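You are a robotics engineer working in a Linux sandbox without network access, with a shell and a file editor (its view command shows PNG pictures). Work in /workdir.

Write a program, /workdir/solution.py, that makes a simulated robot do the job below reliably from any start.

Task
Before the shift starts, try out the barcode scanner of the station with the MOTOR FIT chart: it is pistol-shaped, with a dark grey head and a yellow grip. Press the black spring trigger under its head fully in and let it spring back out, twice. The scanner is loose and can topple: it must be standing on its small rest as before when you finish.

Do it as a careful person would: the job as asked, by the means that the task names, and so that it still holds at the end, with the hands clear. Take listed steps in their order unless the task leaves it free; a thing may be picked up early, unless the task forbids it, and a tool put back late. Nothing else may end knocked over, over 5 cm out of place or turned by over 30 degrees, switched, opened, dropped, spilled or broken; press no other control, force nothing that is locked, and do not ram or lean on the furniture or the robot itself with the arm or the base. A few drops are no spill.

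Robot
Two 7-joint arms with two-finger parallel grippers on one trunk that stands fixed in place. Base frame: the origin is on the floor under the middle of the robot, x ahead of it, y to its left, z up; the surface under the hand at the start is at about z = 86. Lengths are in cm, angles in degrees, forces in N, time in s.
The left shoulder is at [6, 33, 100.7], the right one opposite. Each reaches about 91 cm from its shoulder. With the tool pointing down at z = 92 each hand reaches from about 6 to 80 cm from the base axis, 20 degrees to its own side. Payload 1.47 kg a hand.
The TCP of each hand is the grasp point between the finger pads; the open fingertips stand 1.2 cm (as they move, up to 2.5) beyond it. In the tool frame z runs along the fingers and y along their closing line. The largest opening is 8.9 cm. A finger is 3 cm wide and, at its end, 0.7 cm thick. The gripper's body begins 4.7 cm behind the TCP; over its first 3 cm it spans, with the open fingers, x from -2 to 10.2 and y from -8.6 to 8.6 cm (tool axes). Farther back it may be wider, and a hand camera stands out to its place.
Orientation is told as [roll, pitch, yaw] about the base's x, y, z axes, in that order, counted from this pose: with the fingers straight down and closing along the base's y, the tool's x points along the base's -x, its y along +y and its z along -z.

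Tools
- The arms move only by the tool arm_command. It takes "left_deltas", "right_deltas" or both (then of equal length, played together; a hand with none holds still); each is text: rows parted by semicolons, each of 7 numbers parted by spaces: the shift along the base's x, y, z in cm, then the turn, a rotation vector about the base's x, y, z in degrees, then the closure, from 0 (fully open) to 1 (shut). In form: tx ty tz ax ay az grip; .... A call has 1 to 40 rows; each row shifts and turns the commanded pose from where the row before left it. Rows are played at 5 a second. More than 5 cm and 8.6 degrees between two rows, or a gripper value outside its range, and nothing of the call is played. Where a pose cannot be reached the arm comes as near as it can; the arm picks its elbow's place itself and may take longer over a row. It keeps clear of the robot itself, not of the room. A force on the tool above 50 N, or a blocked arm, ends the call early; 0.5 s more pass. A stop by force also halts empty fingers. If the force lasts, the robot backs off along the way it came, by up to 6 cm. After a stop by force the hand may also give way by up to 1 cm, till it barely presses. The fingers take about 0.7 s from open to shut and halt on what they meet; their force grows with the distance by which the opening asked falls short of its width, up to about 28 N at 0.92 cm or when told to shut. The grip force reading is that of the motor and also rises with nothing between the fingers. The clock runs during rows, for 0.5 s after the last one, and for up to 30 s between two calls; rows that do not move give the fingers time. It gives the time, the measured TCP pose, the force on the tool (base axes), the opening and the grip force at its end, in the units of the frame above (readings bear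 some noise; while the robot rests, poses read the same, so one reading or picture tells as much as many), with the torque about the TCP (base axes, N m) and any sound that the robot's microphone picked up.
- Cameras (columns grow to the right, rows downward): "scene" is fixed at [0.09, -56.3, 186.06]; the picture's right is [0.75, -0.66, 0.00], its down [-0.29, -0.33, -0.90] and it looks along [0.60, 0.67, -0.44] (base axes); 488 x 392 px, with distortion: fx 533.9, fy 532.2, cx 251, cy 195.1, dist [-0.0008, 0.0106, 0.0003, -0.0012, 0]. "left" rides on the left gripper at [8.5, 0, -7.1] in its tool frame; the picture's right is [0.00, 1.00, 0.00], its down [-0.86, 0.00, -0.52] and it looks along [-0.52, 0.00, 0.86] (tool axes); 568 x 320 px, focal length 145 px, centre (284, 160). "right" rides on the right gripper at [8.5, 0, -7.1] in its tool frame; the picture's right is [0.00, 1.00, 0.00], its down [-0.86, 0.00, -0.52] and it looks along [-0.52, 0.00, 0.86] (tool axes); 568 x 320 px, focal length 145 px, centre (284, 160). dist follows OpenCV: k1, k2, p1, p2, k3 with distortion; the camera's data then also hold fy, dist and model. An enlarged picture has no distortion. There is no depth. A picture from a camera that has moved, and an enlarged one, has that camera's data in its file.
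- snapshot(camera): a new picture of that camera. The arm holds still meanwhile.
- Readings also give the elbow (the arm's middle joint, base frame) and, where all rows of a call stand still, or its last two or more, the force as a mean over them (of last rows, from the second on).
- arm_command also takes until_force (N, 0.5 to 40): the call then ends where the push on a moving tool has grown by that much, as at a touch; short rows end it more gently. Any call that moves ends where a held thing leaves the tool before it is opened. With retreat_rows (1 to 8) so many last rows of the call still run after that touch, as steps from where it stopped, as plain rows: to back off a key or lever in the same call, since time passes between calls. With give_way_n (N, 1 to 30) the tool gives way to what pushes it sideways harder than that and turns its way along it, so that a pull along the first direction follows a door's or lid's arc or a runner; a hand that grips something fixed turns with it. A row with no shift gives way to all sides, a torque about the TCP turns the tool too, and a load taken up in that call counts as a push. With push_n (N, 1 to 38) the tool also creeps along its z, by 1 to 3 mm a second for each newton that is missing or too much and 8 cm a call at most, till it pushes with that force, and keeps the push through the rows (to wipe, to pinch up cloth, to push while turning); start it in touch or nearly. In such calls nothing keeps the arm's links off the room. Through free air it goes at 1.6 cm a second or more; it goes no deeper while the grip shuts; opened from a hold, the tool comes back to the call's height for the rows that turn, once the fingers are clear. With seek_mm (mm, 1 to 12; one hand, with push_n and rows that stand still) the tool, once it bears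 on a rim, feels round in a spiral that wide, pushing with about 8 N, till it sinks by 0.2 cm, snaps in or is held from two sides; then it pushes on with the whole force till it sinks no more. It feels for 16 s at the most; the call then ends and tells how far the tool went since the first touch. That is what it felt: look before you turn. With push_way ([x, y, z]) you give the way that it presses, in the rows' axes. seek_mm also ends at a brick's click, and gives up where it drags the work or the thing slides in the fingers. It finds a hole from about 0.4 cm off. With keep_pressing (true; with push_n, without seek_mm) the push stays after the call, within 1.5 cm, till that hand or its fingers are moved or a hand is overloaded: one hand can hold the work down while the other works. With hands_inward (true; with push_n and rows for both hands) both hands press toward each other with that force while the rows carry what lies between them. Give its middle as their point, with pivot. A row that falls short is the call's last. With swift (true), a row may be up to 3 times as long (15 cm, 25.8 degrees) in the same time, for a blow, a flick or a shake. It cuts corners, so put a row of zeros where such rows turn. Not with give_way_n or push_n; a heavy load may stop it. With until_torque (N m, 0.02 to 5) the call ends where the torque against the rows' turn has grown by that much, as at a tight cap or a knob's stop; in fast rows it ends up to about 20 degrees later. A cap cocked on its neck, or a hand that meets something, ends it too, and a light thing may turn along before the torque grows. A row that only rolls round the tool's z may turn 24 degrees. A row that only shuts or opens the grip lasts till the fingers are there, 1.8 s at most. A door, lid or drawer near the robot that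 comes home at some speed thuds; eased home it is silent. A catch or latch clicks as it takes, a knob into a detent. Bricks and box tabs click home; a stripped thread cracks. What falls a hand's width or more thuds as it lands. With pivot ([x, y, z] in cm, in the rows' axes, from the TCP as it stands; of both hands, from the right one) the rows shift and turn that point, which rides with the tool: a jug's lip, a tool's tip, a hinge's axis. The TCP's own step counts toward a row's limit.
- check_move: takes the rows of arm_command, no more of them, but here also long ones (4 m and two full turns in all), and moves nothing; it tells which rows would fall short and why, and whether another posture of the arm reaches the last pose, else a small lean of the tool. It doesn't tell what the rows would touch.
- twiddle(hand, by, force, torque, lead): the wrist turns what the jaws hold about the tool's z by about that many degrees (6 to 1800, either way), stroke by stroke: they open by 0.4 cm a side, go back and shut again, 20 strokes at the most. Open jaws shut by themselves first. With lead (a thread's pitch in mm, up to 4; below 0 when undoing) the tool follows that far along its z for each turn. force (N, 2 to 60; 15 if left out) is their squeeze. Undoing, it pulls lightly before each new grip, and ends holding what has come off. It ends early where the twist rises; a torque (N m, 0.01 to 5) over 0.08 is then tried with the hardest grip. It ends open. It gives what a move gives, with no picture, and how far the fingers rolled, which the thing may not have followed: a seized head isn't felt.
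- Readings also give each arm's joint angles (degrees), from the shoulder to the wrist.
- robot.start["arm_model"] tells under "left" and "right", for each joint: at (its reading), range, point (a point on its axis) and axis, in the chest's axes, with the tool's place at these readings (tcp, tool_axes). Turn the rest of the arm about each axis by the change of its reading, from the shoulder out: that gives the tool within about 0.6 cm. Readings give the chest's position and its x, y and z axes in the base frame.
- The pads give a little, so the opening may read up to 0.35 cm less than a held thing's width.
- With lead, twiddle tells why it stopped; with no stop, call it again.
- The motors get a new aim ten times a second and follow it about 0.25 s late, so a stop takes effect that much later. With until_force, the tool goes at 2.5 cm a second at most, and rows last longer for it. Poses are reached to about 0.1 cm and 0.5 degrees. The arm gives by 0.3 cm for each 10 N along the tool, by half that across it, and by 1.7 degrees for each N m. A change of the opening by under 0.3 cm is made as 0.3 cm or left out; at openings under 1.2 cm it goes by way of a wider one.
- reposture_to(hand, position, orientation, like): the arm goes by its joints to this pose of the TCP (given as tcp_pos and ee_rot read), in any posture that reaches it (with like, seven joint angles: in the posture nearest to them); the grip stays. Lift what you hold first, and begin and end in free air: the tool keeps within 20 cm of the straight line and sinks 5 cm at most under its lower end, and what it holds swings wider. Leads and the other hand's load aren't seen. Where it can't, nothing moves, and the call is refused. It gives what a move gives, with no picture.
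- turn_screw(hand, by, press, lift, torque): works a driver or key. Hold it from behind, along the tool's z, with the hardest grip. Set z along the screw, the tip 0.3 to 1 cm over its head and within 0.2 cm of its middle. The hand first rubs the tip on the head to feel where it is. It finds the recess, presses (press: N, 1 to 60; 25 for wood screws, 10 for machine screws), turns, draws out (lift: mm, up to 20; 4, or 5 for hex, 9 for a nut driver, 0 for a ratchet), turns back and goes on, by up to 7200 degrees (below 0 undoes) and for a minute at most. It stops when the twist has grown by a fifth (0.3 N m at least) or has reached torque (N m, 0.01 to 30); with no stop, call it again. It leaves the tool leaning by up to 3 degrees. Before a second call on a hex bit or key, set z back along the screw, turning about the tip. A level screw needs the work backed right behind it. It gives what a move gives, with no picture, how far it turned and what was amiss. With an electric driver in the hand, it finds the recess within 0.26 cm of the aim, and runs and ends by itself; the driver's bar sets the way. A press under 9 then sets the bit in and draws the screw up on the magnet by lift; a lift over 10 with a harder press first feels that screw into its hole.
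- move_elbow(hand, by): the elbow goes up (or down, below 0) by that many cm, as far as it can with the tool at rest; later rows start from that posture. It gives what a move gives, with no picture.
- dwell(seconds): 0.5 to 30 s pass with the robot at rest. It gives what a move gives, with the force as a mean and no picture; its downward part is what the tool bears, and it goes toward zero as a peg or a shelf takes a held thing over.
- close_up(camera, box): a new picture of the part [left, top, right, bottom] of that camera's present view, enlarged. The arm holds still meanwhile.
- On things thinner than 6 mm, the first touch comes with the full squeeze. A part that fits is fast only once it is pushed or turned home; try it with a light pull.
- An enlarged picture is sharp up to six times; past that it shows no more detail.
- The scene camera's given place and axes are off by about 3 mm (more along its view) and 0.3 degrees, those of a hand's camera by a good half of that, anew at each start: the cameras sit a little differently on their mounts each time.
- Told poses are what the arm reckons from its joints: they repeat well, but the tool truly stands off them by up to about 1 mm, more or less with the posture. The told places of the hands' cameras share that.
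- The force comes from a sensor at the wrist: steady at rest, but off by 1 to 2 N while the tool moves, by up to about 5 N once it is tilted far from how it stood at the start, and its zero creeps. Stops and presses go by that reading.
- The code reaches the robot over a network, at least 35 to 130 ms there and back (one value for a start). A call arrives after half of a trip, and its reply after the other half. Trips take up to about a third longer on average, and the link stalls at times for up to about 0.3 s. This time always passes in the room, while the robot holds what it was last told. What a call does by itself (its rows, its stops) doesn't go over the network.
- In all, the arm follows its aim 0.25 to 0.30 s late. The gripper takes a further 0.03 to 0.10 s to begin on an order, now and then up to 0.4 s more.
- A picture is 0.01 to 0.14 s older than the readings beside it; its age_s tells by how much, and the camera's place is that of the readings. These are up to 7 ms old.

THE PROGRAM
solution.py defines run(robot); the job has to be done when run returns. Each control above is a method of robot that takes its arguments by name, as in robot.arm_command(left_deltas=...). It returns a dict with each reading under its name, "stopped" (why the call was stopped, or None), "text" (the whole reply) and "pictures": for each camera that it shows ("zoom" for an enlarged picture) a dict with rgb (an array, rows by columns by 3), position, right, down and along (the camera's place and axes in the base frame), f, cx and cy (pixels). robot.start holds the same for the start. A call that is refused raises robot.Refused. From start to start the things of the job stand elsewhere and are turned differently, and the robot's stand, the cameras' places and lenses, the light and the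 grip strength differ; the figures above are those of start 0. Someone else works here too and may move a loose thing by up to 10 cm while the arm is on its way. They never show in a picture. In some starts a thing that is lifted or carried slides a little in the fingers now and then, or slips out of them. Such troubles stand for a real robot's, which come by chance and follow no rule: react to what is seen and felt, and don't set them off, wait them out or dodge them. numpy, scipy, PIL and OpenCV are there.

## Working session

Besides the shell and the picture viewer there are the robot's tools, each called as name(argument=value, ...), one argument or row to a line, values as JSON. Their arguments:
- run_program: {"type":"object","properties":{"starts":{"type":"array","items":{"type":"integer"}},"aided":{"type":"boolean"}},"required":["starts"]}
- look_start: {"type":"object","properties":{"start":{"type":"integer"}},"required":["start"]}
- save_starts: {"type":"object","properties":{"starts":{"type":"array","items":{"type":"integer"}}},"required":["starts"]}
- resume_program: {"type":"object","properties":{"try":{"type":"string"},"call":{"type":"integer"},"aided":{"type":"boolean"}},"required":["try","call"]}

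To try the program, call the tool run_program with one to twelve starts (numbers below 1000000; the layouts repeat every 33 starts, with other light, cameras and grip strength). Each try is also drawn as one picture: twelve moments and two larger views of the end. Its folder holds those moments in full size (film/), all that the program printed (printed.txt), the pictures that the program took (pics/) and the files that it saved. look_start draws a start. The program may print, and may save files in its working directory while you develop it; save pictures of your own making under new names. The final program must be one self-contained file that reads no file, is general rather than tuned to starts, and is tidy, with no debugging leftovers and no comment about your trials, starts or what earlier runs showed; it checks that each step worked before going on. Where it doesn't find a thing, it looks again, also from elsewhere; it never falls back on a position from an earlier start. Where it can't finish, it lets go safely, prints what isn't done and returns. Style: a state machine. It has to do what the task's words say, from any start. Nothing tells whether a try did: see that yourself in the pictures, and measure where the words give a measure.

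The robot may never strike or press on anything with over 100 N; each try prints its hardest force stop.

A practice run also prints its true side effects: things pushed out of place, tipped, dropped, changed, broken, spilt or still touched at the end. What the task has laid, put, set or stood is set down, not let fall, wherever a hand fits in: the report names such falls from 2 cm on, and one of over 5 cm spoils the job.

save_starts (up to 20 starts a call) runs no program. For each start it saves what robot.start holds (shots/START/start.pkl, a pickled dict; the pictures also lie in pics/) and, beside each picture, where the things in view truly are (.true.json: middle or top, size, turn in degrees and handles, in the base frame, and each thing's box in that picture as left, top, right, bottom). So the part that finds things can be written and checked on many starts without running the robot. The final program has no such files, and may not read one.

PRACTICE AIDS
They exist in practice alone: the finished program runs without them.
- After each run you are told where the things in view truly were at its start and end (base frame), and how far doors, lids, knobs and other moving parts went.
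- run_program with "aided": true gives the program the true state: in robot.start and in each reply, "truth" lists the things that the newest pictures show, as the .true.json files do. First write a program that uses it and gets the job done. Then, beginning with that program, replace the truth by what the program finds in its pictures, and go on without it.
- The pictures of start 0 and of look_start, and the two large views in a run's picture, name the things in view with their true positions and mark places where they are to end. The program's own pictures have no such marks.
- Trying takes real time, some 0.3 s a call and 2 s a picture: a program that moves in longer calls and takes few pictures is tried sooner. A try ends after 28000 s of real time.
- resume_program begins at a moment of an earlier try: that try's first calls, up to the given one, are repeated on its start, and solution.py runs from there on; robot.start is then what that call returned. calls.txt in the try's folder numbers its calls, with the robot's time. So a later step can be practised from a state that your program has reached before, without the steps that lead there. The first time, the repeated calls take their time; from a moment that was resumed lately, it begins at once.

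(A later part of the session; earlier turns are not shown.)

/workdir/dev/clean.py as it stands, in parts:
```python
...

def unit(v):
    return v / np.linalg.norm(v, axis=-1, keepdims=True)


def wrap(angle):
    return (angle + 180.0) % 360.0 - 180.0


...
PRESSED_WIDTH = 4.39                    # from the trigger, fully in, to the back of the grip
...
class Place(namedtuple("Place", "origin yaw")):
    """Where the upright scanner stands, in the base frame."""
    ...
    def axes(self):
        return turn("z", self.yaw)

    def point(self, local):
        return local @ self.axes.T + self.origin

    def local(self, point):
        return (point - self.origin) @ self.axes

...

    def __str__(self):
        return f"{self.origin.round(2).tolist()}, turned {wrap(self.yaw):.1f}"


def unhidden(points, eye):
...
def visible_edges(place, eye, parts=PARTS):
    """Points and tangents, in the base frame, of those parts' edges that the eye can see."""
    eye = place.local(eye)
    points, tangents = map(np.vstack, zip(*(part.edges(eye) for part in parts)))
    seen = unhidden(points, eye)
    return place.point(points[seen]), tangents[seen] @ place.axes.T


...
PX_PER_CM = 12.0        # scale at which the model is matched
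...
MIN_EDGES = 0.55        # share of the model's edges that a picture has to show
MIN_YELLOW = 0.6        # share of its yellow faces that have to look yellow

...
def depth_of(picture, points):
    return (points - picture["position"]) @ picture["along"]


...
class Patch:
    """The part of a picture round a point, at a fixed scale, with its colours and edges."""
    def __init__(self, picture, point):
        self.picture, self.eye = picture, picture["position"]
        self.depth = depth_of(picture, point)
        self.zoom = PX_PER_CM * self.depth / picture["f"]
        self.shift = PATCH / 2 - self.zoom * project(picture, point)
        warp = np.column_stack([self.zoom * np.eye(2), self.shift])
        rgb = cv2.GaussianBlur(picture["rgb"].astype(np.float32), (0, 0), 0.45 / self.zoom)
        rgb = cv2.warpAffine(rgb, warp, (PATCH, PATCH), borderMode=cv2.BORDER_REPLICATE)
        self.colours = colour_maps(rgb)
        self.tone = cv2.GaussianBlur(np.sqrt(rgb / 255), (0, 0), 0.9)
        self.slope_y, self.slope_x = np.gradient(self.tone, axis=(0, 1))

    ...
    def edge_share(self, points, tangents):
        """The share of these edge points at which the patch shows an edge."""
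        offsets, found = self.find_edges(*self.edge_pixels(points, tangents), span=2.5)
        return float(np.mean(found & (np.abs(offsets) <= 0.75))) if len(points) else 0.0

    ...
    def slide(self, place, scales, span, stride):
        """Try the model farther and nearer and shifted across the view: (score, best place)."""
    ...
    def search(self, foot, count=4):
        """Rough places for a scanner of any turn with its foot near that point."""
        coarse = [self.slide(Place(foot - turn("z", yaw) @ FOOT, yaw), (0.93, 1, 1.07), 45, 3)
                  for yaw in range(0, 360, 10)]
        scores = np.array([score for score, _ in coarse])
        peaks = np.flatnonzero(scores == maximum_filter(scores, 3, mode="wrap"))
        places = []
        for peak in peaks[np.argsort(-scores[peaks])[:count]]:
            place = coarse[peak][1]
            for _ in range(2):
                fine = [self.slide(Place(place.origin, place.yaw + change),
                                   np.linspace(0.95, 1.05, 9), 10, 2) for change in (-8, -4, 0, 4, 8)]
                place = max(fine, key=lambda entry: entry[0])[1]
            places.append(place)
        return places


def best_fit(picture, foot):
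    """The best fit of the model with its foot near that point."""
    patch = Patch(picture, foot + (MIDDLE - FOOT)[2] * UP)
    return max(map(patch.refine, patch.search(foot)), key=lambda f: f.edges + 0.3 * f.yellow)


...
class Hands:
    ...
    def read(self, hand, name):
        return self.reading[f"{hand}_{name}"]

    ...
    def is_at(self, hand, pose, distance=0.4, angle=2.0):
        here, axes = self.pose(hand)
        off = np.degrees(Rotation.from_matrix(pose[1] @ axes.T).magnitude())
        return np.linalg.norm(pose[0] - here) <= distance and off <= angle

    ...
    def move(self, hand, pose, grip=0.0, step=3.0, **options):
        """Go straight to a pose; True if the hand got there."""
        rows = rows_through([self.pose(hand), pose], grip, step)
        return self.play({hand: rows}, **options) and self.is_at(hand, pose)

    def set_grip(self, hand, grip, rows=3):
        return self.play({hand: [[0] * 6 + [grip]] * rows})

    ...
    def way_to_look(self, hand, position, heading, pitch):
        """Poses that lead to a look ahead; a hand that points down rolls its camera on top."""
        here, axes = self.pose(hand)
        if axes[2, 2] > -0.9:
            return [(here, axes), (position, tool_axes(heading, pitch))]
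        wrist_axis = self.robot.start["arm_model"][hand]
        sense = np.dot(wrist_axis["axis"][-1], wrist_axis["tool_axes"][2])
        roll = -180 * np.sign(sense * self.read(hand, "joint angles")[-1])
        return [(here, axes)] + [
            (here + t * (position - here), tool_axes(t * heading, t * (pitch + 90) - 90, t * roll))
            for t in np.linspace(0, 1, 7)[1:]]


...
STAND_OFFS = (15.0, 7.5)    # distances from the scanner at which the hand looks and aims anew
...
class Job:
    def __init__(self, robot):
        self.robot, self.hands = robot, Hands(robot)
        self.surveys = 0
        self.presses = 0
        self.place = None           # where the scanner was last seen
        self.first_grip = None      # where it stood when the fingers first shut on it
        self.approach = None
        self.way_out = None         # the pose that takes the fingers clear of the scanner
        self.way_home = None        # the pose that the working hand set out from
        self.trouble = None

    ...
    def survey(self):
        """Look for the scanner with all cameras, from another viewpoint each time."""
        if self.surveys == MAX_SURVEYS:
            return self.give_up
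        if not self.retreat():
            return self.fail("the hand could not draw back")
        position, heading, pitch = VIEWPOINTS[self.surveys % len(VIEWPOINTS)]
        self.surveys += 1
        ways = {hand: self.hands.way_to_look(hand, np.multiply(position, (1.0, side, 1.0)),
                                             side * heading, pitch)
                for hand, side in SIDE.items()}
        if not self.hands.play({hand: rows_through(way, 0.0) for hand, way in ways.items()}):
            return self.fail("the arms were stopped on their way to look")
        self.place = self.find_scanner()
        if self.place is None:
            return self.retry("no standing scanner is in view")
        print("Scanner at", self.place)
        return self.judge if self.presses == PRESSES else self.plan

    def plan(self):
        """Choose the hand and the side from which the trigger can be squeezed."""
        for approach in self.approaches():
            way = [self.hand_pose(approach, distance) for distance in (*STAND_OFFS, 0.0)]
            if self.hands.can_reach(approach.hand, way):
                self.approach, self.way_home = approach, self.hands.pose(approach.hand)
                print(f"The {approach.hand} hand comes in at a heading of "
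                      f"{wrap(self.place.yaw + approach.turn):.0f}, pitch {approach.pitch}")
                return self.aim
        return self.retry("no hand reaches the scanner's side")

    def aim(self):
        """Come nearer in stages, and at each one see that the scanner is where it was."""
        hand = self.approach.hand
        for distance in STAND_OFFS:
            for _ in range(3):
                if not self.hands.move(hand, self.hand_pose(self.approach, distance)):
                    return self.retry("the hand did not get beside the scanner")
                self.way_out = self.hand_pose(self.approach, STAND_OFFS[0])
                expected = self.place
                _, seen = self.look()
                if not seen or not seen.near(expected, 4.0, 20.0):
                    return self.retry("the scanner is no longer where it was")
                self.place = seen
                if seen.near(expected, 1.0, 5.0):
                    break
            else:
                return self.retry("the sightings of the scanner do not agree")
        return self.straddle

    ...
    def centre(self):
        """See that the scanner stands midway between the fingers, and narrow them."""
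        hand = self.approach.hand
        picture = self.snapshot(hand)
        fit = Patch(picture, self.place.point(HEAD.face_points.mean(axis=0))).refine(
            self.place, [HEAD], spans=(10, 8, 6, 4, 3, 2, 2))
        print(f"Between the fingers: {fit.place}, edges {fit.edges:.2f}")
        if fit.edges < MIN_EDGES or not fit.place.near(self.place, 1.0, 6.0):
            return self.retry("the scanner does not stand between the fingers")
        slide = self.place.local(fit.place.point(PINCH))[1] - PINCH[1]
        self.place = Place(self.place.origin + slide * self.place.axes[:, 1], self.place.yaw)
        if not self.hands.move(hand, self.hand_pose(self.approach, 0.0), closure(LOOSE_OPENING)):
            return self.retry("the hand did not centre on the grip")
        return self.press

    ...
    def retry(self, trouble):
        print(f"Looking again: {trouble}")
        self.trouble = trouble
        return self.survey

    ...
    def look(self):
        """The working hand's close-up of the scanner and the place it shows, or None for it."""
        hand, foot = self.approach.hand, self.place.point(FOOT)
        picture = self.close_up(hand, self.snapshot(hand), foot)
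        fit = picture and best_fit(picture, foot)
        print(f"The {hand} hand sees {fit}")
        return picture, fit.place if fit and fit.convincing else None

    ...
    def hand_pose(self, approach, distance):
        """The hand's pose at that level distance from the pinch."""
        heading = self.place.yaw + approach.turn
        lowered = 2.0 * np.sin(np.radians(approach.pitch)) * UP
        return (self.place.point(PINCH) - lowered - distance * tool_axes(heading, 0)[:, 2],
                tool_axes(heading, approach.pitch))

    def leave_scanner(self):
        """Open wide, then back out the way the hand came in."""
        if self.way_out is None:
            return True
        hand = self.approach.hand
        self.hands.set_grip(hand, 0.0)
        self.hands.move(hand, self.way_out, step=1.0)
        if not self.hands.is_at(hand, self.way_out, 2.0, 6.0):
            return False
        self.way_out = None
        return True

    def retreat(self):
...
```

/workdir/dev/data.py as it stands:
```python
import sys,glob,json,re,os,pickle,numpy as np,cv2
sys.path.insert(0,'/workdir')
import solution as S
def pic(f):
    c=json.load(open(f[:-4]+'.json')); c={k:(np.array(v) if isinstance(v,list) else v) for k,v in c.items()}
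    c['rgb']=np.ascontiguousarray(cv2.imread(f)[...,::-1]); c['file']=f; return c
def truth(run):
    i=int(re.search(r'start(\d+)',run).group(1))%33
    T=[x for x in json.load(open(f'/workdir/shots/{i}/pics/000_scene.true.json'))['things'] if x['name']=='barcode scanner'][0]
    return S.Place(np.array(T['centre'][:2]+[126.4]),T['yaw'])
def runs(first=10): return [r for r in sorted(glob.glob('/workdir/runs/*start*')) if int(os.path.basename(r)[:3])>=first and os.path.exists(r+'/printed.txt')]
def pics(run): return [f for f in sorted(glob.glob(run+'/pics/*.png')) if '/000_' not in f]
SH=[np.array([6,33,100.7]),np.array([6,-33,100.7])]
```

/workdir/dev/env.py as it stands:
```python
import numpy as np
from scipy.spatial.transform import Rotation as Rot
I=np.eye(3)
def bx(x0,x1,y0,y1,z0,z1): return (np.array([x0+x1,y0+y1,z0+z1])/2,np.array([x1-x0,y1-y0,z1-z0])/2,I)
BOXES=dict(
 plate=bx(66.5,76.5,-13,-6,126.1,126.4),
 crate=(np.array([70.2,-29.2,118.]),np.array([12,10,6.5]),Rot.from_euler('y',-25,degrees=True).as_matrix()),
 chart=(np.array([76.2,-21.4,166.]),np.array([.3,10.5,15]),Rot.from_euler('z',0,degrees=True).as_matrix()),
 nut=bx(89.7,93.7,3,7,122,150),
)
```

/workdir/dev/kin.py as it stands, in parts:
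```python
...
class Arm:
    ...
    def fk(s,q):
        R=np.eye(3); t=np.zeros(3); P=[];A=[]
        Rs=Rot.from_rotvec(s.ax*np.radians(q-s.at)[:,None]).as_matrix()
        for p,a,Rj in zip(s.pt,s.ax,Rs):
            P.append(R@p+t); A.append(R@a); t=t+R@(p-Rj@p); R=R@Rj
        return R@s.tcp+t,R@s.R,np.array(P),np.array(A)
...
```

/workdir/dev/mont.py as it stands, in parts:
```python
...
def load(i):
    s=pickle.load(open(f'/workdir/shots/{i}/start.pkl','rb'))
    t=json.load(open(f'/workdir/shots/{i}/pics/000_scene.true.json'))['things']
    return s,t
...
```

```bash
cd /workdir/dev; cat > clear.py <<'E'
import sys,re,json,pickle,glob,numpy as np
from kin import Arm
from env import bx,Rot
B=dict(plate=bx(65.3,76,-13.8,-4.4,126,126.4),bar=bx(74,76,-17,-4.5,126.4,128),bar2=bx(74,90,-17,-14.5,126.4,128),
 crate=(np.array([70.2,-29.2,118.]),np.array([12,10,6.5]),Rot.from_euler('y',-25,degrees=True).as_matrix()),
 chart=bx(75.8,80,-36,-10.8,151,181),nut=bx(82,87.5,-7,2,117,152),hmi=bx(72,92,29,56,152,182),
 crate2=(np.array([86,53,122.]),np.array([15,11,6.5]),Rot.from_euler('y',-25,degrees=True).as_matrix()),
 manifold=bx(85,93,18,29,86,136),right=bx(86,110,-62,-30,100,152),bench=bx(30,120,-100,100,80,100))
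def dist(P,b):
    c,h,R=b; d=np.abs((P-c)@R)-h
    return np.linalg.norm(np.maximum(d,0),axis=1)+np.minimum(d.max(1),0)
def spheres(arm,q):
    x,R,P,A=arm.fk(q); t=np.linspace(0,1,10)[:,None]; out=[]
    top=P[6]-R[:,2]*9.7
    for a,b,r in [(P[0],P[3],6),(P[3],P[4],5.5),(P[4],top,5.5),(top,x-R[:,2]*11,4.6)]:
        out.append(np.c_[a+(b-a)*t,np.full(10,r)])
    loc=[(0,y,z,3) for y in(-2.5,2.5) for z in(-8,-11)]+[(0,y,-5,2) for y in(-6.6,6.6)]+[(0,y,z,1.5) for y in(-4.8,4.8) for z in(-2,0)]+[(8.5,0,-7.6,2.3)]
    loc=np.array(loc,float); out.append(np.c_[loc[:,:3]@R.T+x,loc[:,3]])
    return np.vstack(out)
for r in sys.argv[1:]:
    i=int(re.search(r'start(\d+)',r).group(1))%33
    t=json.load(open(f'/workdir/shots/{i}/pics/000_scene.true.json'))['things']; cr=[x for x in t if 'crate' in x['name']]
    off=np.array(cr[0]['centre'][:2]+[0])-[70.2,-29.2,0] if cr else np.array([5.,15,0])
    am,log=pickle.load(open(r+'/log.pkl','rb')); st={'arm_model':am,'chest axes':np.eye(3),'chest position':[0,0,100.7]}
    best={}; fmax=0
    for h in('left','right'):
        arm=Arm(st,h); Q=[arm.at]+[np.array(l[h+'_joint angles']) for l in log]
        fmax=max([fmax]+[np.linalg.norm(l[h+'_wrist_force']) for l in log])
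        for q in Q:
            s=spheres(arm,q)
            for n,b in B.items(): best[n]=min(best.get(n,99),(dist(s[:,:3]-off,b)-s[:,3]).min())
    print(r.split('/')[-1],' '.join(f'{n} {v:.1f}' for n,v in sorted(best.items(),key=lambda e:e[1])[:4]),'| max force',round(fmax,1))
    if len(sys.argv)<8:
        h='left' if 'The left hand comes' in open(r+'/printed.txt').read() else 'right'
        print('   ',*[np.round(log[k][h+'_joint angles']).astype(int).tolist() for k in(0,1,3,-1)])
E
python3 clear.py /workdir/runs/011_*
```

```text
011_start47 plate 5.4 bar 5.5 bar2 5.5 crate 6.8 | max force 2.9
    [35, -64, -18, 148, 14, 6, -30] [86, -60, -55, 114, 11, 26, -56] [112, -50, -69, 102, 13, 15, -57] [35, -64, -18, 147, 14, 6, -30]
011_start52 bar 5.5 bar2 5.5 crate 5.5 plate 6.8 | max force 3.9
    [35, -64, -19, 148, 14, 6, -30] [112, -65, -67, 82, 10, 61, -63] [128, -59, -72, 83, 10, 45, -63] [34, -64, -18, 148, 15, 6, -31]
011_start56 bar 5.3 plate 5.4 bench 5.5 nut 6.3 | max force 3.4
    [46, -68, -31, 145, -39, 9, 10] [140, -70, -66, 86, -31, 30, -35] [170, -65, -78, 58, -31, 29, -39] [46, -68, -31, 146, -39, 9, 10]
011_start63 bench 2.6 bar 5.5 plate 5.7 nut 5.9 | max force 2.6
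    [46, -68, -31, 146, -38, 9, 9] [147, -72, -64, 81, -26, 38, -41] [176, -65, -76, 56, -27, 35, -43] [44, -67, -29, 147, -28, 7, 1]
011_start65 crate 4.8 bar 5.0 bar2 5.0 plate 6.5 | max force 1.5
    [35, -64, -18, 148, 14, 6, -30] [132, -60, -76, 72, 9, 50, -64] [157, -57, -86, 58, 5, 42, -61] [35, -64, -19, 148, 13, 5, -29]
```

```bash
cd /workdir; python3 - <<'E'
s=open('dev/clean.py').read()
def rep(a,b):
    global s
    assert s.count(a)==1,a
    s=s.replace(a,b)
rep('''        self.way_out = None         # the pose that takes the fingers clear of the scanner
''','''        self.beside = False         # whether the working hand is at the scanner's side
''')
rep('''                self.way_out = self.hand_pose(self.approach, STAND_OFFS[0])
''','''                self.beside = True
''')
rep('''        if self.way_out is None:
            return True
        hand = self.approach.hand
        self.hands.set_grip(hand, 0.0)
        self.hands.move(hand, self.way_out, step=1.0)
        if not self.hands.is_at(hand, self.way_out, 2.0, 6.0):
            return False
        self.way_out = None
        return True
''','''        if self.beside:
            hand, way_out = self.approach.hand, self.hand_pose(self.approach, STAND_OFFS[0])
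            self.hands.set_grip(hand, 0.0)
            self.hands.move(hand, way_out, step=1.0)
            self.beside = not self.hands.is_at(hand, way_out, 2.0, 6.0)
        return not self.beside
''')
rep('''        print(f"Between the fingers: {fit.place}, edges {fit.edges:.2f}")
''','')
rep('''        print(f"The {hand} hand sees {fit}")
''','')
rep('''
    def __str__(self):
        return f"{self.place} (edges {self.edges:.2f}, yellow {self.yellow:.2f})"
''','')
rep('''                print(f"The {approach.hand} hand comes in at a heading of "
                      f"{wrap(self.place.yaw + approach.turn):.0f}, pitch {approach.pitch}")
''','')
rep('''        for _ in range(2):
            finished = self.hands.set_grip(hand, 1.0, rows=4)
            clicked = clicked or "click" in str(self.hands.reading.get("heard"))
            width, force = self.hands.read(hand, "width"), self.hands.read(hand, "grip_force")
            print(f"Squeeze: {width} cm, {force} N, {'a' if clicked else 'no'} click")
            if finished and abs(width - PRESSED_WIDTH) <= (0.3 if clicked else 0.15):
                self.presses += 1
                return self.release
''','''        for _ in range(3):
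            finished = self.hands.set_grip(hand, 1.0, rows=4)
            clicked = clicked or "click" in str(self.hands.reading.get("heard"))
            width = self.hands.read(hand, "width")
            if finished and abs(width - PRESSED_WIDTH) <= (0.25 if clicked else 0.12):
                self.presses += 1
                print(f"Press {self.presses}: the trigger is in, at an opening of {width} cm.")
                return self.release
''')
rep('''        print("Scanner at", self.place)
''','''        print(f"The scanner stands at {self.place}.")
''')
rep('''        print(f"Looking again: {trouble}")''','''        print(f"Looking again: {trouble}.")''')
rep('''self.origin.round(2).tolist()}, turned {wrap(self.yaw):.1f}"''','''self.origin.round(1).tolist()}, turned {wrap(self.yaw):.0f} degrees"''')
rep("MIN_YELLOW = 0.6 ","MIN_YELLOW = 0.4 ")
rep('''        wrist_axis = self.robot.start["arm_model"][hand]
        sense = np.dot(wrist_axis["axis"][-1], wrist_axis["tool_axes"][2])
''','''        arm = self.robot.start["arm_model"][hand]
        sense = np.dot(arm["axis"][-1], arm["tool_axes"][2])
''')
rep('''        """Poses that lead to a look ahead; a hand that points down rolls its camera on top."""''',
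'''        """Poses that lead to a look ahead. A hand that points down rolls its camera on top,
        the way that its last joint has room for."""''')
rep('''                fine = [self.slide(Place(place.origin, place.yaw + change),
                                   np.linspace(0.95, 1.05, 9), 10, 2) for change in (-8, -4, 0, 4, 8)]
''','''                fine = [self.slide(Place(place.origin, place.yaw + change),
                                   np.linspace(0.95, 1.05, 9), 10, 2)
                        for change in (-8, -4, 0, 4, 8)]
''')
rep("        self.depth = depth_of(picture, point)\n        self.zoom = PX_PER_CM * self.depth / picture[\"f\"]","        self.zoom = PX_PER_CM * depth_of(picture, point) / picture[\"f\"]")
rep('''        self.tone = cv2.GaussianBlur(np.sqrt(rgb / 255), (0, 0), 0.9)
        self.slope_y, self.slope_x = np.gradient(self.tone, axis=(0, 1))''','''        tone = cv2.GaussianBlur(np.sqrt(rgb / 255), (0, 0), 0.9)
        self.slope_y, self.slope_x = np.gradient(tone, axis=(0, 1))''')
rep('''def unit(v):''','''def unit(v):''')
open('dev/clean.py','w').write(s); open('solution.py','w').write(s)
E
awk 'length>100' solution.py; cd dev; python3 - <<'E'
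from data import *
for r in runs(11):
    print(r[-7:],[l['heard'] for l in pickle.load(open(r+'/log.pkl','rb'))[1] if l.get('heard')],end=' | ')
print()
for r in runs(10):
    P=truth(r); c=pic(pics(r)[-1]); f=S.best_fit(c,P.point(S.FOOT)); place=f.place
    patch=S.Patch(c,place.point(S.MIDDLE)); pts,tg=S.visible_edges(place,patch.eye,[S.TRIGGER])
    face=(place.local(pts)[:,1]<0)&(np.abs(tg[:,2])>.9)
    print(r[-7:],face.sum(),[round(patch.edge_share(pts[face]+t*place.axes[:,1],tg[face]),2) for t in(-.4,-.2,-.1,0,.1,.2,.4)])
E
```

```text
start47 ['click', 'click'] | start52 ['click', 'click'] | start56 ['click', 'click'] | start63 ['click', 'click'] | start65 ['click', 'click'] | 
_start0 4 [0.5, 0.0, 0.0, 1.0, 0.0, 0.75, 0.0]
start16 4 [0.25, 0.0, 0.0, 1.0, 0.25, 0.0, 0.0]
_start5 4 [0.0, 0.0, 0.0, 1.0, 0.0, 0.0, 0.25]
start47 4 [0.0, 0.0, 0.25, 1.0, 0.0, 0.5, 0.0]
start52 4 [0.75, 0.0, 0.0, 1.0, 0.25, 0.0, 0.0]
start56 4 [0.25, 0.0, 0.0, 1.0, 0.0, 0.0, 0.0]
start63 4 [0.75, 0.0, 0.0, 1.0, 0.0, 0.75, 0.0]
start65 4 [0.75, 0.0, 0.0, 1.0, 0.0, 0.0, 0.0]
```

```bash
cd /workdir; ls; diff solution.py dev/clean.py && echo same; wc -l solution.py; cat solution.py
```

```text
dev
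pics
runs
shots
solution.py
start0
same
712 solution.py
"""Try out the station's barcode scanner: press its trigger twice and leave it standing.

The scanner is found by fitting a model of its shape to the pictures; only one in reach
counts, since those of the other stations stand farther off. One hand then comes level from
its side and squeezes the trigger against the back of the grip, so the scanner gets no net
push and is never lifted. Lengths are in cm, angles in degrees, forces in N.
"""
import itertools
from collections import namedtuple
from functools import cached_property

import cv2
import numpy as np
from scipy.ndimage import map_coordinates, maximum_filter
from scipy.spatial import ConvexHull
from scipy.spatial.transform import Rotation

UP = np.array([0.0, 0.0, 1.0])


def unit(v):
    return v / np.linalg.norm(v, axis=-1, keepdims=True)


def wrap(angle):
    return (angle + 180.0) % 360.0 - 180.0


def turn(axes, angles):
    return Rotation.from_euler(axes, angles, degrees=True).as_matrix()


# ---------------------------------------------------------------------------------------------
# The scanner's shape. Its frame has the origin on the rest, under the middle of the head;
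# z is up and y points from the window to the back, the way the trigger goes in.
# ---------------------------------------------------------------------------------------------

FOOT = np.array([0.0, 2.0, 0.9])        # middle of the foot
MIDDLE = np.array([0.0, 0.5, 8.25])     # middle of the whole scanner
PINCH = np.array([0.0, 2.3, 9.0])       # halfway between the trigger and the back of the grip
TRIGGER_TRAVEL = 0.4
PRESSED_WIDTH = 4.39                    # from the trigger, fully in, to the back of the grip


class Solid:
    """A convex part, with sample points along its edges and on its faces."""

    def __init__(self, corners, colour, smooth=False):
        self.colour, self.smooth = colour, smooth
        hull = ConvexHull(corners)
        _, first, face_of = np.unique(hull.equations.round(4) + 0.0, axis=0,
                                      return_index=True, return_inverse=True)
        self.planes, face_of = hull.equations[first], face_of.ravel()

        samples = []
        for i, neighbours in enumerate(hull.neighbors):
            for k, j in enumerate(neighbours):
                a, b = corners[np.delete(hull.simplices[i], k)]
                count = int(np.linalg.norm(b - a) / 0.45)
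                if face_of[i] < face_of[j]:
                    samples += [(a + (b - a) * (n + 0.5) / count, unit(b - a), face_of[[i, j]])
                                for n in range(count)]
        self.edge_points, self.edge_tangents, self.edge_faces = map(np.array, zip(*samples))

        triangles = corners[hull.simplices]
        sides = triangles[:, 1:] - triangles[:, :1]
        areas = np.linalg.norm(np.cross(sides[:, 0], sides[:, 1]), axis=1)
        rng = np.random.default_rng(0)
        picks = rng.choice(len(areas), int(hull.area * 1.5), p=areas / areas.sum())
        mixes = rng.dirichlet([2, 2, 2], len(picks))
        self.face_points = np.einsum("nk,nkd->nd", mixes, triangles[picks])

    def edges(self, eye):
        """Points and tangents of the edges that face the eye; only the outline if smooth."""
        facing = (self.planes @ np.append(eye, 1.0) > 0)[self.edge_faces].sum(axis=1)
        shown = facing == 1 if self.smooth else facing > 0
        return self.edge_points[shown], self.edge_tangents[shown]

    def hides(self, points, eye):
        """Which of the points have this part between them and the eye."""
        height = points @ self.planes[:, :3].T + self.planes[:, 3] + 0.01
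        slope = (eye - points) @ self.planes[:, :3].T + 1e-12
        crossing = -height / slope
        enters = np.where(slope < 0, crossing, 0.0).max(axis=1)
        leaves = np.where(slope > 0, crossing, np.inf).min(axis=1)
        return enters < leaves


def chamfered_box(middle, half, chamfer, colour):
    corners = [np.add(middle, (np.subtract(half, chamfer) + chamfer * axis) * signs)
               for signs in itertools.product((-1, 1), repeat=3) for axis in np.eye(3)]
    return Solid(np.array(corners), colour)


def leaning_cylinder(middle, radius, half_length, colour):
    corners = [(radius * np.cos(a), radius * np.sin(a), z)
               for a in np.radians(np.arange(0, 360, 12)) for z in (-half_length, half_length)]
    return Solid(np.array(corners) @ turn("x", -6.6).T + middle, colour, smooth=True)


HEAD = chamfered_box((0, 0, 14.0), (3.1, 5.25, 2.5), 1.5, "grey")
TRIGGER = chamfered_box((0, 0.5, 9.7), (0.5, 0.6, 1.2), 0.2, "grey")
PARTS = (
    HEAD,
    TRIGGER,
    chamfered_box((0, -5.3, 13.86), (2.3, 0.08, 1.4), 0.0, "red"),
    chamfered_box(FOOT, (2.3, 2.9, 0.9), 0.55, "yellow"),
    leaning_cylinder((0, 2.58, 6.6), 1.67, 5.2, "grey"),
    leaning_cylinder((-0.38, 2.05, 6.6), 1.46, 4.5, "yellow"),
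)


class Place(namedtuple("Place", "origin yaw")):
    """Where the upright scanner stands, in the base frame."""

    @property
    def axes(self):
        return turn("z", self.yaw)

    def point(self, local):
        return local @ self.axes.T + self.origin

    def local(self, point):
        return (point - self.origin) @ self.axes

    def near(self, other, distance, angle):
        return (np.linalg.norm(self.point(PINCH) - other.point(PINCH)) <= distance
                and abs(wrap(self.yaw - other.yaw)) <= angle)

    def __str__(self):
        return f"{self.origin.round(1).tolist()}, turned {wrap(self.yaw):.0f} degrees"


def unhidden(points, eye):
    return ~np.any([part.hides(points, eye) for part in PARTS], axis=0)


def visible_edges(place, eye, parts=PARTS):
    """Points and tangents, in the base frame, of those parts' edges that the eye can see."""
    eye = place.local(eye)
    points, tangents = map(np.vstack, zip(*(part.edges(eye) for part in parts)))
    seen = unhidden(points, eye)
    return place.point(points[seen]), tangents[seen] @ place.axes.T


def visible_faces(place, eye, colour):
    """Points, in the base frame, on the faces of that colour that the eye can see."""
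    points = np.vstack([part.face_points for part in PARTS if part.colour == colour])
    return place.point(points[unhidden(points, place.local(eye))])


# ---------------------------------------------------------------------------------------------
# Finding the scanner in pictures.
# ---------------------------------------------------------------------------------------------

PX_PER_CM = 12.0        # scale at which the model is matched
PATCH = 384             # side of the matched patch, px
DIRECTIONS = 12         # edge directions told apart
COLOUR_WEIGHTS = {"yellow": 0.3, "grey": 0.2}   # of the faces' colours, beside the edges
MIN_EDGES = 0.55        # share of the model's edges that a picture has to show
MIN_YELLOW = 0.4        # share of its yellow faces that have to look yellow


class Fit(namedtuple("Fit", "place edges yellow")):
    """A place of the model, with the shares of its edges and its yellow that a picture shows."""

    @property
    def convincing(self):
        return self.edges >= MIN_EDGES and self.yellow >= MIN_YELLOW


def depth_of(picture, points):
    return (points - picture["position"]) @ picture["along"]


def project(picture, points):
    """Pixel (column, row) of base-frame points, counted from the middle of the first pixel."""
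    offset = points - picture["position"]
    depth = np.maximum(depth_of(picture, points), 1e-3)
    x, y = offset @ picture["right"] / depth, offset @ picture["down"] / depth
    if picture.get("dist") is not None:
        k1, k2, p1, p2, k3 = picture["dist"]
        r2 = np.minimum(x * x + y * y, 1.0)
        radial = 1 + r2 * (k1 + r2 * (k2 + r2 * k3))
        x, y = (x * radial + 2 * p1 * x * y + p2 * (r2 + 2 * x * x),
                y * radial + 2 * p2 * x * y + p1 * (r2 + 2 * y * y))
    return np.stack([picture["cx"] - 0.5 + picture["f"] * x,
                     picture["cy"] - 0.5 + picture.get("fy", picture["f"]) * y], axis=-1)


def sample(image, pixels):
    return map_coordinates(image, [pixels[..., 1], pixels[..., 0]], order=1)


def colour_maps(rgb):
    """How yellow and how grey each pixel is, from 0 to 1, whatever its brightness."""
    rgb = cv2.GaussianBlur(rgb.astype(np.float32), (0, 0), 0.6)
    top = rgb.max(axis=2) + 15
    yellow = (rgb[..., :2].min(axis=2) - rgb[..., 2]) / top
    saturation = np.ptp(rgb, axis=2) / top
    return {"yellow": np.clip((yellow - 0.22) / 0.22, 0, 1),
            "grey": np.clip(1.8 - 4 * saturation, 0, 1)}


def box_around(picture, point, half):
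    """The part of a picture that shows that many cm round a point; None if out of view."""
    size = np.array(picture["rgb"].shape[1::-1])
    pixel, depth = project(picture, point), depth_of(picture, point)
    if depth < 1 or np.any(pixel < 0) or np.any(pixel >= size):
        return None
    reach = half * picture["f"] / depth
    return [int(v) for v in (*np.maximum(pixel - reach, 0), *np.minimum(pixel + reach, size))]


def foot_candidates(pictures, shoulders, reach, count=8):
    """Spots in reach, best first, where two cameras see yellow with a grey head above it."""
    middle = np.mean(shoulders, axis=0)
    axes = (np.arange(35.0, reach), np.arange(-60.0, 60.0), np.arange(-15.0, 55.0, 0.7))
    grid = np.stack(np.meshgrid(*axes, indexing="ij"), axis=-1) + middle
    votes = []
    for picture in pictures:
        maps = colour_maps(picture["rgb"])
        yellow = sample(cv2.GaussianBlur(maps["yellow"], (0, 0), 1.2), project(picture, grid))
        grey = sample(cv2.GaussianBlur(maps["grey"], (0, 0), 2.0),
                      project(picture, grid + 13 * UP))
        bare_below = 1 - np.roll(yellow, 3, axis=2)
        votes.append(yellow * bare_below * (0.3 + 0.7 * grey))
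    votes = np.sort(votes, axis=0)
    score = votes[:-1].sum(axis=0) + 0.2 * votes[-1]
    score[np.min([np.linalg.norm(grid - s, axis=-1) for s in shoulders], axis=0) > reach] = 0
    peaks = (score == maximum_filter(score, 7)) & (votes[-2] > 0.15) & (score > 0)
    return grid[peaks][np.argsort(-score[peaks])[:count]]


class Patch:
    """The part of a picture round a point, at a fixed scale, with its colours and edges."""

    def __init__(self, picture, point):
        self.picture, self.eye = picture, picture["position"]
        self.zoom = PX_PER_CM * depth_of(picture, point) / picture["f"]
        self.shift = PATCH / 2 - self.zoom * project(picture, point)
        warp = np.column_stack([self.zoom * np.eye(2), self.shift])
        rgb = cv2.GaussianBlur(picture["rgb"].astype(np.float32), (0, 0), 0.45 / self.zoom)
        rgb = cv2.warpAffine(rgb, warp, (PATCH, PATCH), borderMode=cv2.BORDER_REPLICATE)
        self.colours = colour_maps(rgb)
        tone = cv2.GaussianBlur(np.sqrt(rgb / 255), (0, 0), 0.9)
        self.slope_y, self.slope_x = np.gradient(tone, axis=(0, 1))

    def pixels(self, points):
        return project(self.picture, points) * self.zoom + self.shift

    def edge_pixels(self, points, tangents):
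        """Where edge points fall in the patch, and the edges' normals there."""
        pixels = self.pixels(points)
        along = unit(self.pixels(points + 0.01 * tangents) - pixels)
        return pixels, along[:, ::-1] * (-1, 1)

    @cached_property
    def edge_maps(self):
        """For each direction of the normal, how surely such an edge runs near each pixel."""
        maps = []
        for angle in np.arange(DIRECTIONS) * np.pi / DIRECTIONS:
            c, s = np.float32(np.cos(angle)), np.float32(np.sin(angle))
            across = np.linalg.norm(c * self.slope_x + s * self.slope_y, axis=2)
            along = np.linalg.norm(c * self.slope_y - s * self.slope_x, axis=2)
            edge = np.maximum(cv2.GaussianBlur(across - 1.5 * along, (0, 0), 1.0), 0)
            maps.append(cv2.GaussianBlur(edge / (edge + 0.008), (0, 0), 1.2))
        return np.array(maps)

    def find_edges(self, pixels, normals, span):
        """Offset along each normal to the likeliest edge within the span, and if there is one."""
        steps = np.arange(-span - 0.5, span + 0.51, 0.25)
        line = pixels[:, None] + steps[None, :, None] * normals[:, None]
        tangents = normals[:, None, ::-1] * (-1, 1)
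        slopes = []
        for slope_x, slope_y in zip(self.slope_x.T, self.slope_y.T):
            slopes.append(np.mean([sample(slope_x.T, line + side * tangents) * normals[:, :1]
                                   + sample(slope_y.T, line + side * tangents) * normals[:, 1:]
                                   for side in (-2, 0, 2)], axis=0))
        strength = np.linalg.norm(slopes, axis=0)
        inner = strength[:, 1:-1]
        peaks = np.where((inner >= strength[:, :-2]) & (inner > strength[:, 2:]), inner, 0)
        best = (np.sqrt(peaks) * np.exp(-0.5 * (steps[1:-1] / span) ** 2)).argmax(axis=1)
        return steps[1:-1][best], peaks[np.arange(len(best)), best] > 0.005

    def edge_share(self, points, tangents):
        """The share of these edge points at which the patch shows an edge."""
        offsets, found = self.find_edges(*self.edge_pixels(points, tangents), span=2.5)
        return float(np.mean(found & (np.abs(offsets) <= 0.75))) if len(points) else 0.0

    def refine(self, place, parts=PARTS, spans=(6, 5, 4, 3, 2, 2)):
        """Move the model till its edges lie on those of the picture."""
        for span in spans:
            points, tangents = visible_edges(place, self.eye, parts)
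            pixels, normals = self.edge_pixels(points, tangents)
            offsets, found = self.find_edges(pixels, normals, span)
            motions = [*np.eye(3), np.radians(1) * np.cross(UP, points - place.origin)]
            gains = np.column_stack([((self.pixels(points + 0.01 * m) - pixels) * normals).sum(1)
                                     for m in motions]) / 0.01
            step = np.zeros(4)
            for _ in range(5):
                weights = found / (1 + (4 * (offsets - gains @ step) / span) ** 2)
                weighted = gains.T * weights
                step = np.linalg.solve(weighted @ gains + np.diag([2, 2, 2, 0.05]),
                                       weighted @ offsets)
            place = Place(place.origin + step[:3], place.yaw + step[3])
        yellow = self.pixels(visible_faces(place, self.eye, "yellow"))
        return Fit(place, self.edge_share(*visible_edges(place, self.eye, parts)),
                   float(np.mean(sample(self.colours["yellow"], yellow) > 0.5)))

    def slide(self, place, scales, span, stride):
        """Try the model farther and nearer and shifted across the view: (score, best place)."""
        shifts = np.array(list(itertools.product(range(-span, span + 1, stride), repeat=2)))

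        def mean_at(maps, pixels, layers=0):
            spots = np.clip(pixels.round().astype(int), span, PATCH - 1 - span)
            flat = (layers * PATCH + spots[:, 1]) * PATCH + spots[:, 0]
< truncated lines 327-399 >
... rows_through(poses, grip, step=3.0, angle=7.0):
    """Rows that lead from the first (position, axes) through the others."""
    rows = []
    for (here, axes), (there, new_axes) in zip(poses, poses[1:]):
        shift = there - here
        spin = Rotation.from_matrix(new_axes @ axes.T).as_rotvec(degrees=True)
        count = int(max(np.linalg.norm(shift) / step, np.linalg.norm(spin) / angle)) + 1
        rows += [[*shift / count, *spin / count, grip]] * count
    return rows


def as_text(rows_by_hand):
    return {f"{hand}_deltas": "; ".join(" ".join(f"{v:.4f}" for v in row) for row in rows)
            for hand, rows in rows_by_hand.items()}


class Hands:
    """The robot's two hands, with their latest readings."""

    def __init__(self, robot):
        self.robot, self.reading = robot, robot.start

    def read(self, hand, name):
        return self.reading[f"{hand}_{name}"]

    def pose(self, hand):
        return (np.array(self.read(hand, "tcp_pos"), float),
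                turn("xyz", self.read(hand, "ee_rot")) @ TOOL_DOWN)

    def shoulder(self, hand):
        start = self.robot.start
        joint = start["arm_model"][hand]["point"][0]
        return np.add(start["chest position"], np.dot(joint, start["chest axes"]))

    def is_at(self, hand, pose, distance=0.4, angle=2.0):
        here, axes = self.pose(hand)
        off = np.degrees(Rotation.from_matrix(pose[1] @ axes.T).magnitude())
        return np.linalg.norm(pose[0] - here) <= distance and off <= angle

    def play(self, rows_by_hand, **options):
        """Play rows for one hand or both; False if they were stopped."""
        length = max(map(len, rows_by_hand.values()))
        padded = {hand: rows + [[0] * 6 + rows[-1][6:]] * (length - len(rows))
                  for hand, rows in rows_by_hand.items()}
        for first in range(0, length, MAX_ROWS):
            part = {hand: rows[first:first + MAX_ROWS] for hand, rows in padded.items()}
            self.reading = self.robot.arm_command(**as_text(part), **options)
            if self.reading["stopped"]:
                print("Stopped:", self.reading["stopped"])
                return False
        return True

    def move(self, hand, pose, grip=0.0, step=3.0, **options):
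        """Go straight to a pose; True if the hand got there."""
        rows = rows_through([self.pose(hand), pose], grip, step)
        return self.play({hand: rows}, **options) and self.is_at(hand, pose)

    def set_grip(self, hand, grip, rows=3):
        return self.play({hand: [[0] * 6 + [grip]] * rows})

    def can_reach(self, hand, poses):
        rows = rows_through([self.pose(hand), *poses], 0.0, step=6.0, angle=15.0)
        return "every row is in reach" in self.robot.check_move(**as_text({hand: rows}))["text"]

    def way_to_look(self, hand, position, heading, pitch):
        """Poses that lead to a look ahead. A hand that points down rolls its camera on top,
        the way that its last joint has room for."""
        here, axes = self.pose(hand)
        if axes[2, 2] > -0.9:
            return [(here, axes), (position, tool_axes(heading, pitch))]
        arm = self.robot.start["arm_model"][hand]
        sense = np.dot(arm["axis"][-1], arm["tool_axes"][2])
        roll = -180 * np.sign(sense * self.read(hand, "joint angles")[-1])
        return [(here, axes)] + [
            (here + t * (position - here), tool_axes(t * heading, t * (pitch + 90) - 90, t * roll))
            for t in np.linspace(0, 1, 7)[1:]]


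# ---------------------------------------------------------------------------------------------
# The job, as a state machine: each state is a method that returns the next one.
# ---------------------------------------------------------------------------------------------

PRESSES = 2
STAND_OFFS = (15.0, 7.5)    # distances from the scanner at which the hand looks and aims anew
LOOSE_OPENING = 6.5         # leaves the trigger and the grip free between the presses
GUARD_FORCE = 12.0          # ends a move beside the scanner
MAX_SURVEYS = 6

# Where the left hand looks from (the right one mirrors it): position, heading, pitch.
VIEWPOINTS = (((42, 28, 135), -28, 0), ((43, 20, 143), -10, 0), ((42, 36, 128), -15, 10))

# How a hand meets the scanner: which side of it (a turn from its yaw), and at what pitch.
Approach = namedtuple("Approach", "hand turn pitch")


class Job:
    def __init__(self, robot):
        self.robot, self.hands = robot, Hands(robot)
        self.surveys = 0
        self.presses = 0
        self.place = None           # where the scanner was last seen
        self.first_grip = None      # where it stood when the fingers first shut on it
        self.approach = None
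        self.beside = False         # whether the working hand is at the scanner's side
        self.way_home = None        # the pose that the working hand set out from
        self.trouble = None

    def run(self):
        state = self.survey
        while state:
            try:
                state = state()
            except self.robot.Refused as refusal:
                self.trouble = f"a call was refused ({refusal})"
                state = None if state == self.give_up else self.give_up
        if self.trouble:
            print(f"Not done, after {self.presses} of {PRESSES} presses: {self.trouble}.")
        else:
            print("Done: the trigger was pressed twice and the scanner stands on its rest.")

    # States

    def survey(self):
        """Look for the scanner with all cameras, from another viewpoint each time."""
        if self.surveys == MAX_SURVEYS:
            return self.give_up
        if not self.retreat():
            return self.fail("the hand could not draw back")
        position, heading, pitch = VIEWPOINTS[self.surveys % len(VIEWPOINTS)]
        self.surveys += 1
        ways = {hand: self.hands.way_to_look(hand, np.multiply(position, (1.0, side, 1.0)),
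                                             side * heading, pitch)
                for hand, side in SIDE.items()}
        if not self.hands.play({hand: rows_through(way, 0.0) for hand, way in ways.items()}):
            return self.fail("the arms were stopped on their way to look")
        self.place = self.find_scanner()
        if self.place is None:
            return self.retry("no standing scanner is in view")
        print(f"The scanner stands at {self.place}.")
        return self.judge if self.presses == PRESSES else self.plan

    def plan(self):
        """Choose the hand and the side from which the trigger can be squeezed."""
        for approach in self.approaches():
            way = [self.hand_pose(approach, distance) for distance in (*STAND_OFFS, 0.0)]
            if self.hands.can_reach(approach.hand, way):
                self.approach, self.way_home = approach, self.hands.pose(approach.hand)
                return self.aim
        return self.retry("no hand reaches the scanner's side")

    def aim(self):
        """Come nearer in stages, and at each one see that the scanner is where it was."""
        hand = self.approach.hand
        for distance in STAND_OFFS:
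            for _ in range(3):
                if not self.hands.move(hand, self.hand_pose(self.approach, distance)):
                    return self.retry("the hand did not get beside the scanner")
                self.beside = True
                expected = self.place
                _, seen = self.look()
                if not seen or not seen.near(expected, 4.0, 20.0):
                    return self.retry("the scanner is no longer where it was")
                self.place = seen
                if seen.near(expected, 1.0, 5.0):
                    break
            else:
                return self.retry("the sightings of the scanner do not agree")
        return self.straddle

    def straddle(self):
        """Slide the open fingers in under the head, before the trigger and behind the grip."""
        if not self.hands.move(self.approach.hand, self.hand_pose(self.approach, 0.0),
                               step=0.5, until_force=GUARD_FORCE):
            return self.retry("the fingers did not get round the grip")
        return self.centre

    def centre(self):
        """See that the scanner stands midway between the fingers, and narrow them."""
        hand = self.approach.hand
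        picture = self.snapshot(hand)
        fit = Patch(picture, self.place.point(HEAD.face_points.mean(axis=0))).refine(
            self.place, [HEAD], spans=(10, 8, 6, 4, 3, 2, 2))
        if fit.edges < MIN_EDGES or not fit.place.near(self.place, 1.0, 6.0):
            return self.retry("the scanner does not stand between the fingers")
        slide = self.place.local(fit.place.point(PINCH))[1] - PINCH[1]
        self.place = Place(self.place.origin + slide * self.place.axes[:, 1], self.place.yaw)
        if not self.hands.move(hand, self.hand_pose(self.approach, 0.0), closure(LOOSE_OPENING)):
            return self.retry("the hand did not centre on the grip")
        return self.press

    def press(self):
        """Shut in one go: part-way openings make the trigger chatter."""
        hand = self.approach.hand
        self.first_grip = self.first_grip or self.place
        clicked = False
        for _ in range(3):
            finished = self.hands.set_grip(hand, 1.0, rows=4)
            clicked = clicked or "click" in str(self.hands.reading.get("heard"))
            width = self.hands.read(hand, "width")
            if finished and abs(width - PRESSED_WIDTH) <= (0.25 if clicked else 0.12):
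                self.presses += 1
                print(f"Press {self.presses}: the trigger is in, at an opening of {width} cm.")
                return self.release
        return self.retry("the trigger did not go fully in")

    def release(self):
        """Open till the fingers touch nothing, so that the trigger springs out."""
        hand = self.approach.hand
        for _ in range(2):
            self.hands.set_grip(hand, closure(LOOSE_OPENING), rows=5)
            if self.hands.read(hand, "width") > LOOSE_OPENING - 0.5:
                return self.centre if self.presses < PRESSES else self.withdraw
        return self.fail("the fingers did not let the trigger go")

    def withdraw(self):
        """Draw the fingers out and look at the scanner and its trigger."""
        if not self.leave_scanner():
            return self.fail("the hand could not draw back")
        picture, seen = self.look()
        if not seen:
            return self.retry("the scanner is not seen standing")
        if trigger_stuck_in(picture, seen):
            return self.fail("the trigger has not sprung back out")
        self.place = seen
        return self.judge

    def judge(self):
        """Check that the scanner stands as before, and take the hand well clear."""
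        drop = abs(self.place.origin[2] - self.first_grip.origin[2])
        if drop > 1.0 or not self.place.near(self.first_grip, 2.5, 15.0):
            return self.fail(f"the scanner has shifted to {self.place}")
        self.trouble = None if self.retreat() else "the hand could not draw back"
        return None

    def give_up(self):
        """Let go and take the hand clear."""
        self.retreat()
        return None

    # What the states share

    def retry(self, trouble):
        print(f"Looking again: {trouble}.")
        self.trouble = trouble
        return self.survey

    def fail(self, trouble):
        self.trouble = trouble
        return self.give_up

    def snapshot(self, camera):
        return self.robot.snapshot(camera=camera)["pictures"][camera]

    def close_up(self, camera, overview, foot):
        """An enlarged picture of the scanner that would stand on that foot, or None."""
        box = box_around(overview, foot + (MIDDLE - FOOT)[2] * UP, 12.0)
        return box and self.robot.close_up(camera=camera, box=box)["pictures"]["zoom"]

    def look(self):
        """The working hand's close-up of the scanner and the place it shows, or None for it."""
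        hand, foot = self.approach.hand, self.place.point(FOOT)
        picture = self.close_up(hand, self.snapshot(hand), foot)
        fit = picture and best_fit(picture, foot)
        return picture, fit.place if fit and fit.convincing else None

    def find_scanner(self):
        """The place of a scanner in reach on which two cameras agree, or None."""
        overviews = {camera: self.snapshot(camera) for camera in (*SIDE, "scene")}
        shoulders = [self.hands.shoulder(hand) for hand in SIDE]
        for foot in foot_candidates(overviews.values(), shoulders, ARM_REACH):
            fits = []
            for camera, overview in overviews.items():
                picture = self.close_up(camera, overview, foot)
                fit = picture and best_fit(picture, foot)
                if not fit or not fit.convincing:
                    continue
                for other in fits:
                    if fit.place.near(other.place, 2.5, 12.0):
                        return max(fit, other, key=lambda f: f.edges).place
                fits.append(fit)
                foot = fit.place.point(FOOT)
        return None

    def approaches(self):
        """Ways to the scanner's side: level and square first, each with the nearer hand."""
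        for pitch, skew in ((0, 0), (0, 7), (10, 0), (10, 7)):
            for side in sorted((0, 180), key=lambda s: abs(wrap(self.place.yaw + s))):
                heading = wrap(self.place.yaw + side)
                wrist = self.place.point(PINCH) - 30 * tool_axes(heading, 0)[:, 2]
                if abs(heading) <= 110:
                    yield Approach("left" if wrist[1] > 0 else "right",
                                   side - skew * np.sign(heading), pitch)

    def hand_pose(self, approach, distance):
        """The hand's pose at that level distance from the pinch."""
        heading = self.place.yaw + approach.turn
        lowered = 2.0 * np.sin(np.radians(approach.pitch)) * UP
        return (self.place.point(PINCH) - lowered - distance * tool_axes(heading, 0)[:, 2],
                tool_axes(heading, approach.pitch))

    def leave_scanner(self):
        """Open wide, then back out the way the hand came in."""
        if self.beside:
            hand, way_out = self.approach.hand, self.hand_pose(self.approach, STAND_OFFS[0])
            self.hands.set_grip(hand, 0.0)
            self.hands.move(hand, way_out, step=1.0)
            self.beside = not self.hands.is_at(hand, way_out, 2.0, 6.0)
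        return not self.beside

    def retreat(self):
        """Take the working hand back to where it set out from."""
        if not self.leave_scanner():
            return False
        if self.way_home is not None:
            self.hands.move(self.approach.hand, self.way_home)
            if not self.hands.is_at(self.approach.hand, self.way_home, 3.0, 10.0):
                return False
            self.way_home = None
        return True


def run(robot):
    Job(robot).run()
```

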